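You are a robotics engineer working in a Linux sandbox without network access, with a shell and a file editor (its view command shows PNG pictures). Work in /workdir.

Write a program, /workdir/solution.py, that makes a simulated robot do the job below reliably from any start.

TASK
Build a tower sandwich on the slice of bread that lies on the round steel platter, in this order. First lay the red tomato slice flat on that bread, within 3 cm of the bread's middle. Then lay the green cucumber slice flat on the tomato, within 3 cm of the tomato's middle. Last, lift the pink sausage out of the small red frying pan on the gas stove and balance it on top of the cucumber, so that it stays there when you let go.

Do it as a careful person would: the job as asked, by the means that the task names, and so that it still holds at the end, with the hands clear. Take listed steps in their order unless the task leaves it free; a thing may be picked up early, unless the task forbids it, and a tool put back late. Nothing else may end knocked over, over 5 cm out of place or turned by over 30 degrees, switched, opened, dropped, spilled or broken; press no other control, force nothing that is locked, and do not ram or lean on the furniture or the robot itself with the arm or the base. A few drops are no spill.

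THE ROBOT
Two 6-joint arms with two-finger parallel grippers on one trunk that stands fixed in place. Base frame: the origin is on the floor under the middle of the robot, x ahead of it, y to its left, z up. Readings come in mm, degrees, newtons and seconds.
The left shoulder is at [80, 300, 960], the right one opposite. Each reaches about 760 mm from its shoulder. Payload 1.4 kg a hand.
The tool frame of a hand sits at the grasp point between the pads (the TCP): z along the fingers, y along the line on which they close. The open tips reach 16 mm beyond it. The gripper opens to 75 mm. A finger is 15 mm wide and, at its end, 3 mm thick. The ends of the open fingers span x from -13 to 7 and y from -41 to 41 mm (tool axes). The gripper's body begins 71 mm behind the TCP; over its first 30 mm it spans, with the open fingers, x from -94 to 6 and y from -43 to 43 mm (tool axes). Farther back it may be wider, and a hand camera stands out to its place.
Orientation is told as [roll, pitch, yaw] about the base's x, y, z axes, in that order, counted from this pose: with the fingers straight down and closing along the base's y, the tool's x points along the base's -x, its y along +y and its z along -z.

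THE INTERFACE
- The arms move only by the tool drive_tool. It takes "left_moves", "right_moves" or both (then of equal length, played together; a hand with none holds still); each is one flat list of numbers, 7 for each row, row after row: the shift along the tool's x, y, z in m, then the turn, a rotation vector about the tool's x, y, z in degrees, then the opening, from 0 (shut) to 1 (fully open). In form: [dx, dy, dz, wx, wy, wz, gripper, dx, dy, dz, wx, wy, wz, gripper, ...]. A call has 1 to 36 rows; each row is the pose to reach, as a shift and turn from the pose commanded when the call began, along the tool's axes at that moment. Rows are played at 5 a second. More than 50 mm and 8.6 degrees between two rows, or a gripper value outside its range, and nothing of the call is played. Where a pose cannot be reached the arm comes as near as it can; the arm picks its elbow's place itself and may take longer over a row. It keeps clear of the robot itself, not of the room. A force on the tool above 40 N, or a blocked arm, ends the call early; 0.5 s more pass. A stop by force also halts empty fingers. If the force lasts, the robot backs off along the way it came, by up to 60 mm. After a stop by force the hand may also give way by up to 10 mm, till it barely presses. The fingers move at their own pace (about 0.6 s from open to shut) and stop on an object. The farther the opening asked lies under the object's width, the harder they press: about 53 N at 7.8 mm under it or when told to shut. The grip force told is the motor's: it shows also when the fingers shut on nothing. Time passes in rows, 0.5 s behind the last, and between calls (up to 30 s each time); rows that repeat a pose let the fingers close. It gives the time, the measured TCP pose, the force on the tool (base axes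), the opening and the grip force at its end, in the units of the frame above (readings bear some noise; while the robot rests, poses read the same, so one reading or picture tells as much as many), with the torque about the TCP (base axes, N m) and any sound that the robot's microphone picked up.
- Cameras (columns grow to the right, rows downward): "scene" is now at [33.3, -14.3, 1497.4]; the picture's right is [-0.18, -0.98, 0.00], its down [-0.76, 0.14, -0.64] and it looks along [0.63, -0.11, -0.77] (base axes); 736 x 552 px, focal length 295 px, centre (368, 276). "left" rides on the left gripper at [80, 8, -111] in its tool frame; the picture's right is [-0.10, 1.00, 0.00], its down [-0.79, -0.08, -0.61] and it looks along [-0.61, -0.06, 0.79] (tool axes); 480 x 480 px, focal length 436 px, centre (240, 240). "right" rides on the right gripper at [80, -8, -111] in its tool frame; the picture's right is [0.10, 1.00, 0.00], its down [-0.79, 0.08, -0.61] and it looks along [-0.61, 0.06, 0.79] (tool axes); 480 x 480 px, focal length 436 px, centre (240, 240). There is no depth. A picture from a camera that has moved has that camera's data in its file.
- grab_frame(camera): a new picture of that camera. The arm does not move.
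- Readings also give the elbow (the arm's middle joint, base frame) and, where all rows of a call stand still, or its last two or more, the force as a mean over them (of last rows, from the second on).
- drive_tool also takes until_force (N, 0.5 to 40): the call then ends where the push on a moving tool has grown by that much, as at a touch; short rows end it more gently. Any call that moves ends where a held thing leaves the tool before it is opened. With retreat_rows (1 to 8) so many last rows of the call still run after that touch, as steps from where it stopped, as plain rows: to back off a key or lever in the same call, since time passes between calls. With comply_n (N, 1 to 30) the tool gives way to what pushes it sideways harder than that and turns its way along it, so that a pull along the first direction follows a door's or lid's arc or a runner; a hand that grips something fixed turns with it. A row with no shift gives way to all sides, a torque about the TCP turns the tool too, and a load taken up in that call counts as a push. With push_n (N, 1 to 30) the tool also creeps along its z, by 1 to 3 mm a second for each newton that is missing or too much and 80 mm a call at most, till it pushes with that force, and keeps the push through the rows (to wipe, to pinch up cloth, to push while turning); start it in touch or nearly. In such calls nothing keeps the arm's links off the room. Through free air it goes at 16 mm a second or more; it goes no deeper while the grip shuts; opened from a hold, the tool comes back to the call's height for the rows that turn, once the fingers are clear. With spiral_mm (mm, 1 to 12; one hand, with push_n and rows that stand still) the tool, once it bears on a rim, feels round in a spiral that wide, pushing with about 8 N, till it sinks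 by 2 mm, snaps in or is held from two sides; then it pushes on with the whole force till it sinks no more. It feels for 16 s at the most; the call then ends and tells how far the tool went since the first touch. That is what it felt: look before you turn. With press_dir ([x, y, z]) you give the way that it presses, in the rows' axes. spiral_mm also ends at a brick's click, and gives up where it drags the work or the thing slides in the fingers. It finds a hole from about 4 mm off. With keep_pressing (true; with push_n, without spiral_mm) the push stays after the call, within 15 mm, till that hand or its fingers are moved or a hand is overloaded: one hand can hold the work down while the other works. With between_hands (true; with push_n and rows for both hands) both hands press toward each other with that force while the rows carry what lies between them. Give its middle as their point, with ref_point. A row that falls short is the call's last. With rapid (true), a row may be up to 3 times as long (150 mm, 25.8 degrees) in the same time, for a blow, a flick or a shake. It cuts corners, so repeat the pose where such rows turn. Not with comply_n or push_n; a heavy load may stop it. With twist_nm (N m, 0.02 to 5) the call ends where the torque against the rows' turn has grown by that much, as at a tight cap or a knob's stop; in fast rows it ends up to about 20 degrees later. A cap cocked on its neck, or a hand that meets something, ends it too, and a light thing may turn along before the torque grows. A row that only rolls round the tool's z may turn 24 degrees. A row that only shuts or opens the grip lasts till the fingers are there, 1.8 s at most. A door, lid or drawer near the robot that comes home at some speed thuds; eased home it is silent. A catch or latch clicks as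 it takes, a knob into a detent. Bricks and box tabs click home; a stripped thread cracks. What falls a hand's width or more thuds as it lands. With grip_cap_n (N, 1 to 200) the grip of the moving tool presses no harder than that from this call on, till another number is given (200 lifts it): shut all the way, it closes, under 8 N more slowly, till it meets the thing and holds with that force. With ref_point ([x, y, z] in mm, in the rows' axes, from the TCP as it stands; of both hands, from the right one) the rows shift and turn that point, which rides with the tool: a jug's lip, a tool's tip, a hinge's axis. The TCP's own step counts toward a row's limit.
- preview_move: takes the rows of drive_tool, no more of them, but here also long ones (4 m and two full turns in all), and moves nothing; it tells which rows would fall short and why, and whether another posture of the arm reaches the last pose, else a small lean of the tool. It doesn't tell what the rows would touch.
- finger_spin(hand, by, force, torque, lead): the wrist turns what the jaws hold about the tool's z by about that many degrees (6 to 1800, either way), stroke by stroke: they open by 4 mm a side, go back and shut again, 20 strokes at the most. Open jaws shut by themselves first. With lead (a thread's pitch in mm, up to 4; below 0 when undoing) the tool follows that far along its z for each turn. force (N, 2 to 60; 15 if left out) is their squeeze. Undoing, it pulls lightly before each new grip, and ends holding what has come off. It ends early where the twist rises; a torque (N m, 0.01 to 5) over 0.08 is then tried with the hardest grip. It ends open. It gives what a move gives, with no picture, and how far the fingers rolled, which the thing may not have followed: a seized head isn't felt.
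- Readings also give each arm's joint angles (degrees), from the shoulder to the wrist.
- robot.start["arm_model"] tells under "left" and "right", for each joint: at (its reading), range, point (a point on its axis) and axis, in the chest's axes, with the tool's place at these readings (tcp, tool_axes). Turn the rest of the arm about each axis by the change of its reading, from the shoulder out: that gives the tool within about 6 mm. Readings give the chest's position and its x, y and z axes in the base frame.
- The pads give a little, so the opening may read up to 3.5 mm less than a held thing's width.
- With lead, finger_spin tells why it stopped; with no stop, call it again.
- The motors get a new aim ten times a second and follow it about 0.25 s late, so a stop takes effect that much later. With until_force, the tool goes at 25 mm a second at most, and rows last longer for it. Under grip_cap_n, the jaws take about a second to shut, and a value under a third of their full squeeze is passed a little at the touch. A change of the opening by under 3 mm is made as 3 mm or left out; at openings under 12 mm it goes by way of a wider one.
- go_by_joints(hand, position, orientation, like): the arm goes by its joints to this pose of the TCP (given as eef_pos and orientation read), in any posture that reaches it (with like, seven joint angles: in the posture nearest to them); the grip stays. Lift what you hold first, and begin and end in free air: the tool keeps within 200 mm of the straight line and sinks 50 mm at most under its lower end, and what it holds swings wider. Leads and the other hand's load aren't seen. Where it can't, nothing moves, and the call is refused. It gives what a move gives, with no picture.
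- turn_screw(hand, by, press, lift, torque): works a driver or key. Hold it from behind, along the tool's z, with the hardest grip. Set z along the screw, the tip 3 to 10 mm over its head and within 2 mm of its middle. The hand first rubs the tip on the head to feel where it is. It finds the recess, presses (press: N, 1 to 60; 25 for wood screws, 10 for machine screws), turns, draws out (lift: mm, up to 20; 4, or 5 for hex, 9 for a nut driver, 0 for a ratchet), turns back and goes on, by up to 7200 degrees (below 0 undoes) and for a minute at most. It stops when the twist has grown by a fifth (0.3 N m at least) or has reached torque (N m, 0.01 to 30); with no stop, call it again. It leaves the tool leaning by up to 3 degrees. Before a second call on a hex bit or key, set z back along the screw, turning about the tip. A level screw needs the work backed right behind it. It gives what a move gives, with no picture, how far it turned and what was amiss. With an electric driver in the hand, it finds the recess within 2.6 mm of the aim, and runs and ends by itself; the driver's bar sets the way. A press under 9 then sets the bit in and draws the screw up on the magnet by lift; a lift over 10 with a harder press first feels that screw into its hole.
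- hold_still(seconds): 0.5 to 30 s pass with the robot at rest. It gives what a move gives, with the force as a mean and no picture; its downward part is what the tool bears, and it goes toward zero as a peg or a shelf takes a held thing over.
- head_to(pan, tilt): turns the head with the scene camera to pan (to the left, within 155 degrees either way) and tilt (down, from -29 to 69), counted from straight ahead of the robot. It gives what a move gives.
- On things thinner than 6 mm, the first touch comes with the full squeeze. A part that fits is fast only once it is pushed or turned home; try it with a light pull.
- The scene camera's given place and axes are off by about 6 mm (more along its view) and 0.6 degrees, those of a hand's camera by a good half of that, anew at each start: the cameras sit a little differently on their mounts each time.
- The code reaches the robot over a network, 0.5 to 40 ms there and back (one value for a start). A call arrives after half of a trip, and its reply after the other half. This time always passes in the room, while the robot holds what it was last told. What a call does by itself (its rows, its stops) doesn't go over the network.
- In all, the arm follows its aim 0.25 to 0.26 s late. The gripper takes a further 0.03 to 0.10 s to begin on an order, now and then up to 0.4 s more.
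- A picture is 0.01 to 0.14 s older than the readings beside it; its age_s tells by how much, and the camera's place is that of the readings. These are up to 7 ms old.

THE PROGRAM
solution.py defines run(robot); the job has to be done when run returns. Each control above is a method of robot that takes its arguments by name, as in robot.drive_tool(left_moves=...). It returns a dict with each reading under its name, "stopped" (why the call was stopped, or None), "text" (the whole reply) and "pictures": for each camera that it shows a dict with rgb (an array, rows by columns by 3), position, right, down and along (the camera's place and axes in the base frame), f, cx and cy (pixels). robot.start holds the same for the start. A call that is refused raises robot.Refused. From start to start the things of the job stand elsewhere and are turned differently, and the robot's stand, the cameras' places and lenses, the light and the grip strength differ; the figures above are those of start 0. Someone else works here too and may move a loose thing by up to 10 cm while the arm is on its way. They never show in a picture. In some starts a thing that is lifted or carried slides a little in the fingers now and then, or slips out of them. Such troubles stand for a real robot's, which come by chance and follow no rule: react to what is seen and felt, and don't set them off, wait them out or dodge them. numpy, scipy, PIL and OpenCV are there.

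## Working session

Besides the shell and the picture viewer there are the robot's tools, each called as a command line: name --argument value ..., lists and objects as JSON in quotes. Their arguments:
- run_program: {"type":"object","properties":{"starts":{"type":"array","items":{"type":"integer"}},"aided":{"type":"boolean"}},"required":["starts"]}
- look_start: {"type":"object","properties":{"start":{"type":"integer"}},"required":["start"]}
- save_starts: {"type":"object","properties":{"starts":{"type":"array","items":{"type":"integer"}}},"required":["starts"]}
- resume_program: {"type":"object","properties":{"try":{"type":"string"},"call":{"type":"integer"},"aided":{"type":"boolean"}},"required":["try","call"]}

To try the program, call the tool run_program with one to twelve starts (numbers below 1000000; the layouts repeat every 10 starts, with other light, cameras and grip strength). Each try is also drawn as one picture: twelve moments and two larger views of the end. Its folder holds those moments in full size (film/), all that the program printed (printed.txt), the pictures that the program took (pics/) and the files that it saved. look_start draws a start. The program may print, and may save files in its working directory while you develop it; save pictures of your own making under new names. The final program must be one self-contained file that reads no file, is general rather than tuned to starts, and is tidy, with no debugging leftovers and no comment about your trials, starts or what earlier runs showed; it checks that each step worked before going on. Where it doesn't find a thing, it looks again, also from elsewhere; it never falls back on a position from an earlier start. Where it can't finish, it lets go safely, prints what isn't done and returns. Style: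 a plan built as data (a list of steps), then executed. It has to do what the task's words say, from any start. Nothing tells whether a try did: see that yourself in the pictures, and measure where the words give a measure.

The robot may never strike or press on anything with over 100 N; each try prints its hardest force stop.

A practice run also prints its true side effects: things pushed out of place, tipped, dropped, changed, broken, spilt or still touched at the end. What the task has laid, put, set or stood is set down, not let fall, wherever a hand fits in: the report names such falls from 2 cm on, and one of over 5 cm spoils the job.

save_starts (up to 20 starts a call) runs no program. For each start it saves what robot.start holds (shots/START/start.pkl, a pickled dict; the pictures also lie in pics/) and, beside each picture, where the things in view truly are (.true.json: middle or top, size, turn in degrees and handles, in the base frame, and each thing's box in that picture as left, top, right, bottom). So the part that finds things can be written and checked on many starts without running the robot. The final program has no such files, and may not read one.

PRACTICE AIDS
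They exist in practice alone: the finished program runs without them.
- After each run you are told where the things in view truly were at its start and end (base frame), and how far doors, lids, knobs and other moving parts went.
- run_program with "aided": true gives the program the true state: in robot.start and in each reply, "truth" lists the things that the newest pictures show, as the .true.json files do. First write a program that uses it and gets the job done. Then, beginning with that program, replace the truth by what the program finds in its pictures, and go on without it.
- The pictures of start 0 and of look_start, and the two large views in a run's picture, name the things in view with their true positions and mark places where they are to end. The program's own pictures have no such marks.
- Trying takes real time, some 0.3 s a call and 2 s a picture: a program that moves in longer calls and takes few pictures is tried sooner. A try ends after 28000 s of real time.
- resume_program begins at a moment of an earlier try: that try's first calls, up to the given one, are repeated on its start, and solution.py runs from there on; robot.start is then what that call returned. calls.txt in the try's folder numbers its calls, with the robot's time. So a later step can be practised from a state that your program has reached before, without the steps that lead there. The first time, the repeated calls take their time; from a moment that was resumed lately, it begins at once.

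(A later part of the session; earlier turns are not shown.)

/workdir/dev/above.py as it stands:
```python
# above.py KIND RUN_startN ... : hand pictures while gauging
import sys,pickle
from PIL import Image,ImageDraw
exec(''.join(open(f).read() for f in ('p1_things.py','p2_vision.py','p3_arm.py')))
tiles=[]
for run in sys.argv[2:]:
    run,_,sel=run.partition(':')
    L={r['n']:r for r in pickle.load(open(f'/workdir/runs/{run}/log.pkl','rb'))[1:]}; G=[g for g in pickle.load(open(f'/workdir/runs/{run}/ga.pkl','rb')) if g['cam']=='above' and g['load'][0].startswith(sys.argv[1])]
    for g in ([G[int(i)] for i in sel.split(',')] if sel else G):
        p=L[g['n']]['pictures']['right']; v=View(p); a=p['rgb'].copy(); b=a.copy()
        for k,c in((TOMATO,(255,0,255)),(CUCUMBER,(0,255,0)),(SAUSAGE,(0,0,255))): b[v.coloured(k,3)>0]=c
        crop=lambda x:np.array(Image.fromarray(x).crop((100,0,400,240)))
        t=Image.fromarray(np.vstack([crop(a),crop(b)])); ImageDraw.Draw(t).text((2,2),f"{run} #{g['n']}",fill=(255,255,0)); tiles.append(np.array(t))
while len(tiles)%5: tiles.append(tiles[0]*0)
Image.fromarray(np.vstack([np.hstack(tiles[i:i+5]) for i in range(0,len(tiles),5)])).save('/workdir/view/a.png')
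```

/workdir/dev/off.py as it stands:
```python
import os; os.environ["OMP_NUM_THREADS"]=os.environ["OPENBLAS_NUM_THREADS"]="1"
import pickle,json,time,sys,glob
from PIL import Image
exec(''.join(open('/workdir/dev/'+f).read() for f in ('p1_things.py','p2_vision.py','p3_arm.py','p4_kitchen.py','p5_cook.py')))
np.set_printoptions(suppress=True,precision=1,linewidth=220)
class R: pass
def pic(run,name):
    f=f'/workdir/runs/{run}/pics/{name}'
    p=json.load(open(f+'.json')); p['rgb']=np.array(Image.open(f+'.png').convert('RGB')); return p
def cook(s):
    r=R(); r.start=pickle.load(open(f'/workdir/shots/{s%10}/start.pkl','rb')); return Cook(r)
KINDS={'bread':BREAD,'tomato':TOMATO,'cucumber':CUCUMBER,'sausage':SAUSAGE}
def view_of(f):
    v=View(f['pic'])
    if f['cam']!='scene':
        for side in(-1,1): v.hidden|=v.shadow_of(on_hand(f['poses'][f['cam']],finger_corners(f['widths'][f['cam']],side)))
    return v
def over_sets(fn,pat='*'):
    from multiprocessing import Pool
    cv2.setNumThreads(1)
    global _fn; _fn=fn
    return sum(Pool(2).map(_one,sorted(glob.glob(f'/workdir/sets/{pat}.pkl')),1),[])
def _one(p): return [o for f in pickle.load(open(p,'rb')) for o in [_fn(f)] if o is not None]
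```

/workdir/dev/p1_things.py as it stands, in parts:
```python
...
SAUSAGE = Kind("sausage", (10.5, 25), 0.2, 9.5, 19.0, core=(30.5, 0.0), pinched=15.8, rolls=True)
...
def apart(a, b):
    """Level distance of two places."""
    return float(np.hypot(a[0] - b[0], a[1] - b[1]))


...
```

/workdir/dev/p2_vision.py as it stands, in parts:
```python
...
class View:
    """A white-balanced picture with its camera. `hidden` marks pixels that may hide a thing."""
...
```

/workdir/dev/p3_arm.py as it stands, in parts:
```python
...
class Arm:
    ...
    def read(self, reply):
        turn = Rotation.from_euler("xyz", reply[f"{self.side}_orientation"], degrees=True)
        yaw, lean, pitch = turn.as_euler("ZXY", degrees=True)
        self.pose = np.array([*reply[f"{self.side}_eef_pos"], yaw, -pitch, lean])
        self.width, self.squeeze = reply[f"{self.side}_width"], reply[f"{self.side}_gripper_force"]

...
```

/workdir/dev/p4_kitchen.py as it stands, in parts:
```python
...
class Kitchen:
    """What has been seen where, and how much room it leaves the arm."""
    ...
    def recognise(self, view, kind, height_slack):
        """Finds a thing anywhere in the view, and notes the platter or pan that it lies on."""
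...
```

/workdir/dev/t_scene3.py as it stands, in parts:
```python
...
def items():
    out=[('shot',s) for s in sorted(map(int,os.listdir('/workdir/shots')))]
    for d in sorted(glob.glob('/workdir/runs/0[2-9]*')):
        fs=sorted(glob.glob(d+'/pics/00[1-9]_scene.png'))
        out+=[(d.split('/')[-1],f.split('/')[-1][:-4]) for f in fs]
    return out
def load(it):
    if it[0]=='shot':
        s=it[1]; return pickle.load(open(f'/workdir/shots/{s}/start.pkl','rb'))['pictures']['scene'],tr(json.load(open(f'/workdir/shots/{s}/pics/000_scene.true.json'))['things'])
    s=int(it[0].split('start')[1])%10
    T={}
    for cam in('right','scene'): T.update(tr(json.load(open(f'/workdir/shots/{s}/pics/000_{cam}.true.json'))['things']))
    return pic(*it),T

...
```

```bash
cd /workdir/dev; sed -n 860,1322p ../solution.py
```

```text
        beyond = tilt / 8 * (not kind.rolls) - short
        poses = on_surface(seen.middle + beyond[:, None] * heading(yaw), seen.foot, yaw, tilt, lean, opening_for(kind))
        cost = (tilt + 0.05 * lean ** 2 + 0.12 * np.abs(yaw - natural) + 0.2 * (short + 4) ** 2
                + 0.04 * kind.rolls * wrap(yaw - seen.yaw, 180) ** 2)
        if like is not None:
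            cost += np.abs(poses[:, 3:] - like[3:]) @ [1.0, 1.5, 1.0]
        for earlier in shunned:
            cost += 30 * (np.abs(wrap(yaw - earlier[3], 180)) < 35) * (not kind.rolls)
        hopeless = set()
        for pose in poses[self.ranked(poses, cost, kind, opening_for(kind), seen.foot)]:
            if tuple(pose[4:]) not in hopeless:
                with suppress(Trouble):
                    self.lay(kind, goal + 25 * heading(self.arm.azimuth(goal)), pose)
                    return pose
                hopeless.add(tuple(pose[4:]))
        raise Trouble(f"the hand has no way to take the {kind.name} where it lies")

    def lay(self, kind, goal, grip, leeway=0):
        """A pose for setting a thing down on `goal`, tilted at most `leeway` more than its `grip`."""
        turn, extra = grid(np.arange(-72, 73, 6), np.arange(0, leeway + 1, 3))
        poses = on_surface(goal, goal[2], self.arm.azimuth(goal) + turn, grip[4] + extra, grip[5], kind.width)
        order = self.ranked(poses, 0.4 * np.abs(turn) + 10 * extra, kind, kind.width + 20, goal[2])
        if not len(order):
            raise Trouble(f"the hand has no way to lay the {kind.name} down")
        return poses[order[0]]

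    def viewpoint(self, seen, yaw, balls):
        """A pose, turned by about this yaw, from which the hand camera sees the thing well."""
        turn, tilt, slant, distance = grid(np.arange(-60, 61, 20), np.arange(0, 46, 5), [17, 22, 27],
                                           np.arange(210, 430, 30))
        poses = looking_at(seen.middle, yaw + turn, tilt, 0.0, slant, distance)
        cameras = on_hand(poses, HAND_CAMERA[None])[:, 0]
        outline = (seen.middle - cameras)[:, None] + seen.kind.half_length * heading(np.arange(0, 360, 45))
        outline = outline @ tool_axes(poses)
        fit = ((np.degrees(np.arctan2(-outline[..., 0], outline[..., 2])).min(axis=1) > 11.5)
               & (tilt + slant < 62) & (self.kitchen.clearance(poses, balls) > 18))
        if fit.any():
            fit[fit] = self.arm.linkage.reaches(poses[fit], 4)
        if not fit.any():
            raise Trouble(f"the hand camera has no view of the {seen.kind.name}")
        cost = (distance + 3 * np.abs(tilt - 8) + 2 * np.abs(turn) - 2 * slant
                + 60 * (5 - self.kitchen.sight_room(cameras, seen)).clip(0))
        # A nearly straight arm may sag far below its readings.
        cost = cost[fit] + 150 * ~self.arm.linkage.reaches(poses[fit], 8)
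        return poses[fit][cost.argmin()]

    def side_view(self, place):
        """A pose from which the left hand's camera sees this place from low down on its left."""
        yaw, distance = grid([-65, -75, -55, -85, -45, -95], np.array([355, 335, 380, 315]))
        poses = looking_at(place, yaw, 41.0, 0.0, 21.0, distance)
        fit = self.arm.linkage.reaches(poses, 3) & (self.kitchen.clearance(poses, hand_shape(FULL_OPENING)) > 20)
        if not fit.any():
            raise Trouble("the left hand has no view of the sandwich")
        return poses[fit][0]

    def path(self, goal, balls):
        """A low way round the arm's foot to this pose, rising over whatever stands between."""
        arm, start = self.arm, self.arm.pose
        count = int(max(np.linalg.norm(goal[:3] - start[:3]) / 20, np.abs(goal[3:] - start[3:]).sum() / 6)) + 3
        share = np.linspace(0, 1, count)
        poses = np.linspace(start, goal, count)
        outward = heading(np.linspace(arm.azimuth(start), arm.azimuth(goal), count))
        radius = np.linspace(apart(start, arm.base), apart(goal, arm.base), count)
        ends = self.kitchen.clearance(np.array([start, goal]), balls) - 2
        margin = np.minimum(25, np.minimum(ends[0] + 6 * np.arange(count), ends[1] + 6 * np.arange(count)[::-1]))
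        rises = np.arange(0, 220, 7.0)
        bulge = np.minimum(1, 4 * np.minimum(share, 1 - share))
        slopes = 18 * np.abs(np.subtract.outer(np.arange(count), np.arange(count)))
        options = []
        for pull in (0, 25, 50, 80, 120, 180, -40, -80):
            poses[:, :2] = (arm.base + (radius - pull * bulge)[:, None] * outward)[:, :2]
            lifted = shifted(np.repeat(poses[:, None], len(rises), axis=1), rises[:, None] * UP)
            clear = self.kitchen.clearance(lifted.reshape(-1, 6), balls).reshape(count, -1) >= margin[:, None]
            rise = (rises[clear.argmax(axis=1)] - slopes).max(axis=1)
            path = shifted(poses, rise[:, None] * UP)
            if (self.kitchen.clearance(path, balls) >= margin - 3).all() and arm.linkage.reaches(path[1:-1], 1).all():
                toward_edge = max(0, min(start[0], goal[0]) - 25 - path[:, 0].min())
                options.append((rise.max() + 0.25 * abs(pull) + 2 * toward_edge, path))
                if rise.max() < 15:
                    break
        if not options:
            raise Trouble("the arm has no clear way to its goal")
        return [*min(options, key=lambda option: option[0])[1], goal]


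# ---------------------------------------------------------------- doing the job

def offset(view, upper, lower):
    """The way from the middle of the lower thing to that of the upper, taking this one to rest on it."""
    return view.at_height(upper, lower.top + upper.kind.height / 2).middle - lower.middle


@dataclass
class Load:
    """What the hand holds, how it was taken, and where its middle is in the tool frame."""
    kind: Kind
    grip: np.ndarray
    middle: np.ndarray

    def seen_at(self, pose):
        """Where the load should be when the hand has this pose."""
        return Sighting(self.kind, on_hand(pose, self.middle[None])[0], pose[3], spread=np.eye(3) * 5.0 ** 2)


class Cook:
    """The right hand does the work; the left one lends its camera for a view from the side."""
    HEAD_POSES = ((-18, 52), (-40, 60), (5, 45))
    SEARCH_AZIMUTHS = (-35, 0, 35)
    SECOND_LOOKS = (0, 30, -30)
    PARKED_RIGHT, PARKED_LEFT = -88, 68

    def __init__(self, robot):
        self.robot = robot
        self.arm, self.left_arm = Arm(robot, "right", make_way=self.move_left_hand), Arm(robot, "left")
        self.kitchen = Kitchen(self.arm.base)
        self.planner, self.left_planner = Planner(self.arm, self.kitchen), Planner(self.left_arm, self.kitchen)
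        self.things = self.kitchen.things
        self.load = self.watched = None
        self.trail = [self.arm.pose]
        self.done, self.offsets = set(), {}
        self.failed_grips = []

    # ---- moving

    def outline(self):
        """Balls round the hand and what it holds."""
        if self.load is None:
            return hand_shape(self.arm.width)
        kind, grip = self.load.kind, self.load.grip
        surface = Rotation.from_rotvec(UP * np.radians(grip[3])).apply(kind.surface()[::5])
        held = self.load.middle + surface @ tool_axes(grip)
        return np.vstack([hand_shape(self.arm.width), np.c_[held, np.zeros(len(held))]])

    def travel(self, goal):
        lag = self.arm.aim - self.arm.pose
        self.trail = self.planner.path(goal, self.outline())
        shares = np.linspace(1, 0, len(self.trail))
        self.arm.drive(*[pose + share * lag for pose, share in zip(self.trail, shares)][1:], rest=1)
        self.check_load()

    def back_out(self):
        """Goes back the way that the hand last came."""
        reached = np.linalg.norm(self.trail - self.arm.pose, axis=1).argmin()
        self.arm.drive(*self.trail[reached::-1], rest=1)

    def park(self):
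        """Takes the working hand up and out of the head camera's view."""
        arm = self.arm
        if arm.pose[2] < 990 or apart(arm.pose, arm.base) > 300:
            goal = arm.drawn_in(np.clip(arm.azimuth(arm.pose), -40, 30))
            try:
                self.travel(goal)
            except Trouble:
                self.back_out()
                self.travel(goal)
        if abs(arm.azimuth(arm.aim) - self.PARKED_RIGHT) > 1:
            arm.swing(self.PARKED_RIGHT)

    def move_left_hand(self, place=None):
        """Puts the left hand's camera on this place or, without one, parks that hand; failing that, it stays."""
        arm, planner = self.left_arm, self.left_planner
        self.kitchen.lookout = None
        with suppress(Trouble):
            goal = arm.drawn_in(self.PARKED_LEFT) if place is None else planner.side_view(place)
            arm.drive(*planner.path(goal, hand_shape(FULL_OPENING))[1:], rest=1)
            self.watched = place
        self.kitchen.lookout = arm.pose

    def check_load(self):
        if self.load and not self.arm.holds():
            raise Trouble(f"the {self.load.kind.name} slipped out of the hand")

    # ---- looking

    def picture(self, camera):
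        return View(self.robot.grab_frame(camera=camera)["pictures"][camera])

    def view_from(self, arm):
        view = self.picture(arm.side)
        for side in (-1, 1):
            view.hidden |= view.shadow_of(on_hand(arm.pose, finger_corners(arm.width, side)))
        return view

    def view_of(self, kind, yaw):
        """Brings the working hand's camera near a thing and takes a picture."""
        self.travel(self.planner.viewpoint(self.things[kind], yaw, self.outline()))
        return self.view_from(self.arm)

    def search_views(self):
        """Views of the worktop with their slack in height: from the head, then from the hand, then near the bread."""
        for pan, tilt in self.HEAD_POSES:
            self.robot.head_to(pan=pan, tilt=tilt)
            yield self.picture("scene"), 3
        self.move_left_hand()
        for azimuth in self.SEARCH_AZIMUTHS:
            self.arm.swing(azimuth, tilt=8.0)
            yield self.view_from(self.arm), 15
        if BREAD in self.things and self.kitchen.pan is not None:
            for turn in (-40, 40):
                yield self.view_of(BREAD, self.arm.azimuth(self.things[BREAD].middle) + turn), 40

    def survey(self, step):
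        """Looks from one place after another till all that the step needs is found."""
        wanted = [kind for kind in (*FOOD, JUG) if not (self.is_stacked(kind) and kind in self.things)]
        needed = {BREAD, step.thing, step.base}
        if self.kitchen.pan is None:
            # The arm has to keep clear of the pan's handle, and the pan is known by the sausage in it.
            needed.add(SAUSAGE)
        self.park()
        for view, height_slack in self.search_views():
            for kind in list(wanted):
                seen = self.kitchen.recognise(view, kind, height_slack)
                if seen:
                    self.things[kind] = seen
                    wanted.remove(kind)
            if needed.issubset(self.things):
                return self.park()
        raise Trouble("not found: " + ", ".join(kind.name for kind in needed.difference(self.things)))

    def is_stacked(self, kind):
        return kind is BREAD or any(step.thing is kind for step in self.done)

    def look_for(self, view, kind, slack, within):
        """The best sighting of a thing near where it was last seen; one far from there has to be a clear one."""
        guess = self.things[kind].middle.copy()
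        if self.is_stacked(kind):
            guess[2] = stack_height(kind) - kind.height / 2
        found = view.find(kind, guess, slack, within, lying_on(kind),
                          bleached=kind is SAUSAGE and not self.kitchen.on_platter(guess))
        return next((seen for seen in found if seen.match > 0.7 or apart(seen.middle, guess) < 50), None)

    def sight(self, view, kind, slack, within):
        """Looks for a thing with the working hand's camera, and notes where it is now."""
        seen = self.look_for(view, kind, slack, within)
        if seen:
            self.kitchen.note(view, seen)
        return seen

    def approach(self, kind, yaw):
        """Brings the hand camera near a thing, from one side or another, till it sees the thing."""
        for turn in self.SECOND_LOOKS:
            if self.sight(self.view_of(kind, yaw + turn), kind, (60, 60), 130):
                return
        self.lose(kind)

    def lose(self, kind):
        self.kitchen.misses.append(self.things.pop(kind))
        self.done -= {step for step in PLAN if step.thing is kind}
        raise Trouble(f"the {kind.name} is not where it was seen")

    def infer(self, view, step, lower):
        """A layer whose outline is hard to make out: it lies on `lower` as it last did, if its colour shows there."""
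        if lower and step in self.done:
            expected = replace(lower, kind=step.thing, middle=lower.middle + self.offsets[step])
            if view.shows_traces_of(expected):
                return expected
        return None

    def find_layer(self, view, kind, within=130, merit=0.75):
        """A layer of the sandwich by its own outline or, if that has less merit, by that of the layer beneath."""
        seen = self.look_for(view, kind, (60, 25), within)
        for step in PLAN:
            if step.thing is kind and not (seen and seen.merit > merit):
                seen = self.infer(view, step, self.look_for(view, step.base, (60, 25), within)) or seen
        return seen

    def judge(self, view, steps):
        """Notes, from the bread up, which of these steps hold; returns the layers that the view shows."""
        layers = {BREAD: self.sight(view, BREAD, (60, 15), 130)}
        for step in steps:
            upper, lower = self.sight(view, step.thing, (60, 15), 130), layers[step.base]
            if upper and lower:
                self.offsets[step] = offset(view, upper, lower)
                tolerance = NUDGED_TOLERANCE if step in self.done else step.tolerance
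                lies_right = np.hypot(*self.offsets[step][:2]) <= tolerance
                (self.done.add if lies_right else self.done.discard)(step)
            layers[step.thing] = upper or self.infer(view, step, lower)
        return layers

    def inspect(self, step, yaw):
        """Whether the step's thing is seen to lie on its base; earlier steps are checked again."""
        self.arm.set_opening(FULL_OPENING, rest=0)
        for turn in self.SECOND_LOOKS:
            layers = self.judge(self.view_of(BREAD, yaw + turn), PLAN[:PLAN.index(step) + 1])
            if layers[step.thing] and layers[step.base]:
                return step in self.done
        self.lose(step.base if layers[step.thing] else step.thing)

    # ---- taking and laying

    def pick_up(self, kind, goal):
        arm = self.arm
        arm.set_opening(opening_for(kind), rest=0)
        self.approach(kind, arm.azimuth(self.things[kind].middle))
        grip = self.planner.grip(self.things[kind], goal, self.failed_grips)
        self.failed_grips.append(grip)
        if grip[4] > STEEPEST_HOVER_VIEW:
            self.approach(kind, grip[3])
        else:
            self.travel(hovering(grip, kind))
            if not self.sight(self.view_from(arm), kind, (15, 30), 30):
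                raise Trouble(f"the {kind.name} is no longer under the hand")
        seen = self.things[kind]
        grip = self.planner.grip(seen, goal, like=grip)
        if np.abs(hovering(grip, kind) - arm.pose).max() > 12:
            self.travel(hovering(grip, kind))
        beneath = [other for other in FOOD[:FOOD.index(kind)] if self.kitchen.lies_near(other, seen.middle, 1)]
        if BREAD in beneath:
            foot = BREAD_TOP + sum(layer.height for layer in beneath[1:])
            arm.ease_down(raised(grip, foot + 2 - seen.foot))
        else:
            arm.touch_down(grip)
            if self.kitchen.on_platter(grip):
                # The platter's side slopes, so fingers that are nearly shut get further down.
                arm.set_opening(kind.width + 8)
                arm.touch_down(grip)
            arm.drive(raised(arm.aim, (kind.pinched - arm.width) / 2 * abs(np.sin(np.radians(grip[5])))))
        if not arm.pinch(kind):
            raise Trouble(f"the fingers did not close on the {kind.name}")
        middle = np.append(seen.middle[:2], lowest_tip(arm.pose, arm.width) + kind.height / 2)
        self.load = Load(kind, arm.pose, (middle - arm.pose[:3]) @ tool_axes(arm.pose) * [1, 0, 1])
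        if not (self.kitchen.on_stove(middle) or self.kitchen.on_platter(middle)):
            self.kitchen.vacated.append(middle - UP * kind.height / 2)
        del self.things[kind]
        self.failed_grips.clear()
        self.lift(kind)
        self.check_load()

    def lift(self, kind):
        """Rises from a surface to where the hand may travel."""
        low = self.arm.aim
        self.arm.drive(raised(low, STRAIGHT_LIFT), raised(hovering(low, kind), 6), stride=10, rest=1)

    def hover_over(self, base):
        """Brings the load over `base`; returns the hand's turn, a gauge, and the base as seen from the side."""
        arm, load = self.arm, self.load
        for _ in range(3):
            pose = self.planner.lay(load.kind, self.top_of(base), load.grip, leeway=6)
            pose[:2] += (self.things[base].middle - load.seen_at(pose).middle)[:2]
            self.travel(raised(pose, HOVER_GAP, back=0.3))
            gauge, side_view = Gauge(pose[:3]), self.view_from(self.left_arm)
            from_side = self.find_layer(side_view, base, merit=0)
            self.gauge_from_side(gauge, side_view, from_side)
            self.gauge_from_above(gauge, base, within=130)
            shift = (gauge.position() - pose[:3]) * [1, 1, 0]
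            self.things[base].middle = self.things[base].middle + shift
            if len(gauge.readings) == 3 and np.linalg.norm(shift) < 25:
                break
        if len(gauge.readings) == 1:
            self.lose(base)
        return pose[3:], gauge, from_side

    def gauge_from_side(self, gauge, view, base):
        held = view.find_held(self.load.seen_at(self.arm.pose), 60)
        if held and base:
            gauge.note("side", self.arm.pose, held, base)

    def gauge_from_above(self, gauge, base, within):
        view, expected = self.view_from(self.arm), self.load.seen_at(self.arm.pose)
        seen = self.find_layer(view, base, within)
        if seen:
            held = view.find_held(expected, 14) or expected
            gauge.note("above", self.arm.pose, replace(held, middle=(held.middle + expected.middle) / 2), seen)

    def check_base(self, base):
        """Makes sure that `base` has not left the layer beneath it."""
        for step in [step for step in self.done if step.thing is base]:
            view = self.view_from(self.arm)
            upper, lower = self.find_layer(view, base), self.look_for(view, step.base, (60, 25), 130)
            if upper and lower and np.hypot(*offset(view, upper, lower)[:2]) > NUDGED_TOLERANCE:
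                self.done.discard(step)
                raise Trouble(f"the {base.name} has left the {step.base.name}")

    def lay(self, step):
        """Lines the load up just over the middle of its base, and lets it go without pressing on anything."""
        base = step.base
        turn, gauge, from_side = self.hover_over(base)
        self.check_base(base)
        for _ in range(3):
            before = gauge.position()
            self.arm.ease_down(np.append(before + UP * LOOKING_GAP, turn))
            self.gauge_from_side(gauge, self.view_from(self.left_arm), from_side)
            self.gauge_from_above(gauge, base, within=45)
            if np.linalg.norm(gauge.position() - before) < 5:
                break
        # A round thing tips forward and rolls a little to the right as it is let go.
        allowance = step.thing.rolls * (3.2 * heading(turn[0] + 90) - 2 * heading(turn[0]))
        self.set_down(np.append(gauge.position() + allowance + UP * step.gap, turn))

    def put_aside(self):
        """Sets the load down where it was taken or, if that was on the platter, on a free spot."""
        kind, pose = self.load.kind, self.load.grip
        if self.kitchen.on_platter(pose):
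            pose = self.planner.lay(kind, self.kitchen.free_spot(), pose, leeway=6)
        self.travel(hovering(pose, kind))
        self.set_down(raised(pose, RETURN_GAP))

    def set_down(self, pose):
        """Lowers the load to this pose, lets go and rises."""
        arm, load = self.arm, self.load
        arm.ease_down(pose)
        self.check_load()
        self.things[load.kind], self.load = load.seen_at(arm.pose), None
        arm.set_opening(load.kind.width + 6, rest=4)
        arm.set_opening(load.kind.width + 18, rest=20 if load.kind.rolls else 2)
        self.lift(load.kind)

    def top_of(self, kind):
        return np.append(self.things[kind].middle[:2], stack_height(kind))

    def carry_out(self, step):
        self.done &= set(PLAN[:PLAN.index(step)])
        self.survey(step)
        goal = self.top_of(step.base)
        if self.watched is None or apart(self.watched, goal) > 45:
            self.move_left_hand(goal)
        if apart(self.things[step.thing].middle, goal) < 45 and self.inspect(step, self.arm.azimuth(goal)):
            return
        for kind in lying_on(step.thing)[::-1]:
            if any(self.kitchen.lies_near(kind, place, step.thing.radius)
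                   for place in (goal, self.things[step.thing].middle) if self.kitchen.on_platter(place)):
                self.pick_up(kind, self.kitchen.free_spot())
                self.put_aside()
        self.pick_up(step.thing, goal)
        self.lay(step)
        if not self.inspect(step, self.arm.pose[3]):
            raise Trouble(f"the {step.thing.name} is not in its place on the {step.base.name}")

    def let_go(self):
        """Puts back what the hand still holds, and lifts the open hand off whatever it touches."""
        arm = self.arm
        with suppress(Trouble, self.robot.Refused):
            arm.drive(arm.aim, rest=2)
            self.check_load()
            if self.load:
                return self.put_aside()
        self.load = None
        with suppress(Trouble, self.robot.Refused):
            arm.set_opening(max(arm.opening, arm.width + 18))
            room = self.kitchen.clearance(arm.pose[None], self.outline(), floor=BOARD_TOP)[0]
            if room < 15 or self.kitchen.in_pan(arm.pose):
                arm.drive(raised(arm.aim, 30, back=0.45), stride=10)


def run(robot):
    cook = Cook(robot)
    cook.left_arm.swing(cook.PARKED_LEFT)
    for _ in range(MOST_TRIES):
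        step = next((step for step in PLAN if step not in cook.done), None)
        if step is None:
            break
        try:
            cook.carry_out(step)
            print(f"The {step.thing.name} lies on the {step.base.name}.")
        except (Trouble, robot.Refused) as trouble:
            print(f"Trouble with the {step.thing.name}: {trouble}.")
            cook.let_go()
    with suppress(Trouble, robot.Refused):
        cook.park()
        cook.move_left_hand()
    for step in PLAN:
        if step not in cook.done:
            print(f"Not done: the {step.thing.name} does not lie on the {step.base.name}.")
```

```bash
cd /workdir/dev; cat t_scene3.py; awk 'length>120' ../solution.py | wc -l; grep -n -i -E "debug|trial|start [0-9]|truth|open\(|pickle|TODO" ../solution.py; python3 -m pyflakes ../solution.py 2>&1 | head; ls /workdir/shots | wc -l
```

```text
import os; os.environ['OMP_NUM_THREADS']=os.environ['OPENBLAS_NUM_THREADS']='1'
exec(open('/workdir/dev/off.py').read())
cv2.setNumThreads(1)
from multiprocessing import Pool
NM={BREAD:'slice of bread',TOMATO:'slice of tomato',CUCUMBER:'slice of cucumber',SAUSAGE:'sausage'}
def tr(things): return {t['name']:np.array(t['centre']) for t in things if not('bread' in t['name'] and (t['centre'][2]>900 or t['centre'][1]>150))}
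def items():
    out=[('shot',s) for s in sorted(map(int,os.listdir('/workdir/shots')))]
    for d in sorted(glob.glob('/workdir/runs/0[2-9]*')):
        fs=sorted(glob.glob(d+'/pics/00[1-9]_scene.png'))
        out+=[(d.split('/')[-1],f.split('/')[-1][:-4]) for f in fs]
    return out
def load(it):
    if it[0]=='shot':
        s=it[1]; return pickle.load(open(f'/workdir/shots/{s}/start.pkl','rb'))['pictures']['scene'],tr(json.load(open(f'/workdir/shots/{s}/pics/000_scene.true.json'))['things'])
    s=int(it[0].split('start')[1])%10
    T={}
    for cam in('right','scene'): T.update(tr(json.load(open(f'/workdir/shots/{s}/pics/000_{cam}.true.json'))['things']))
    return pic(*it),T

def test(it):
    p,T=load(it); v=View(p); X=T.get('slice of tomato'); out=[]
    for e in (0.,32.):
        object.__setattr__(TOMATO,'edge',e)
        a=Kitchen(np.array([60.,-300,0])).recognise(v,TOMATO,3)
        out.append(None if a is None else (round(apart(a.middle,X)) if X is not None else -1,round(float(a.match),2)))
    return it,out
if __name__=='__main__':
    res=Pool(2).map(test,items())
    for it,(a,b) in res:
        if (a is None)!=(b is None) or a and abs(a[0]-b[0])>3: print(it,a,b)
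    print(len(res))
0
python3.13: No module named pyflakes
100
```

```bash
cd /workdir/dev; cat > t_scene4.py <<'E'
src=open('/workdir/dev/t_scene3.py').read().split('def test')[0]
exec(src)
def test(it):
    try: p,T=load(it)
    except Exception as e: return it,None
    v=View(p); X=T.get('sausage'); out=[]
    keep=v.bleached.copy()
    for b in (np.zeros_like(keep),keep):
        v.bleached=b
        a=Kitchen(np.array([60.,-300,0])).recognise(v,SAUSAGE,3)
        out.append(None if a is None else (round(apart(a.middle,X)) if X is not None else -1,round(float(a.match),2)))
    return it,out
if __name__=='__main__':
    its=items(); its=[i for i in its if i[0]=='shot']+[i for i in its if i[0]!='shot'][::4]
    print(len(its),flush=True)
    res=[r for r in Pool(2).map(test,its) if r[1]]
    for it,(a,b) in res:
        if (a is None)!=(b is None) or a and abs(a[0]-b[0])>3: print(it,a,b)
    print(len(res), sum(b is None for it,(a,b) in res if it[0]=='shot'), sorted(b[0] for it,(a,b) in res if b and it[0]=='shot')[-10:])
E
time timeout 560 python3 t_scene4.py
```

```text
150
150 59 [15, 15, 16, 16, 16, 17, 19, 19, 23, 24]
real	0m57.308s
user	1m50.189s
sys	0m0.926s
```

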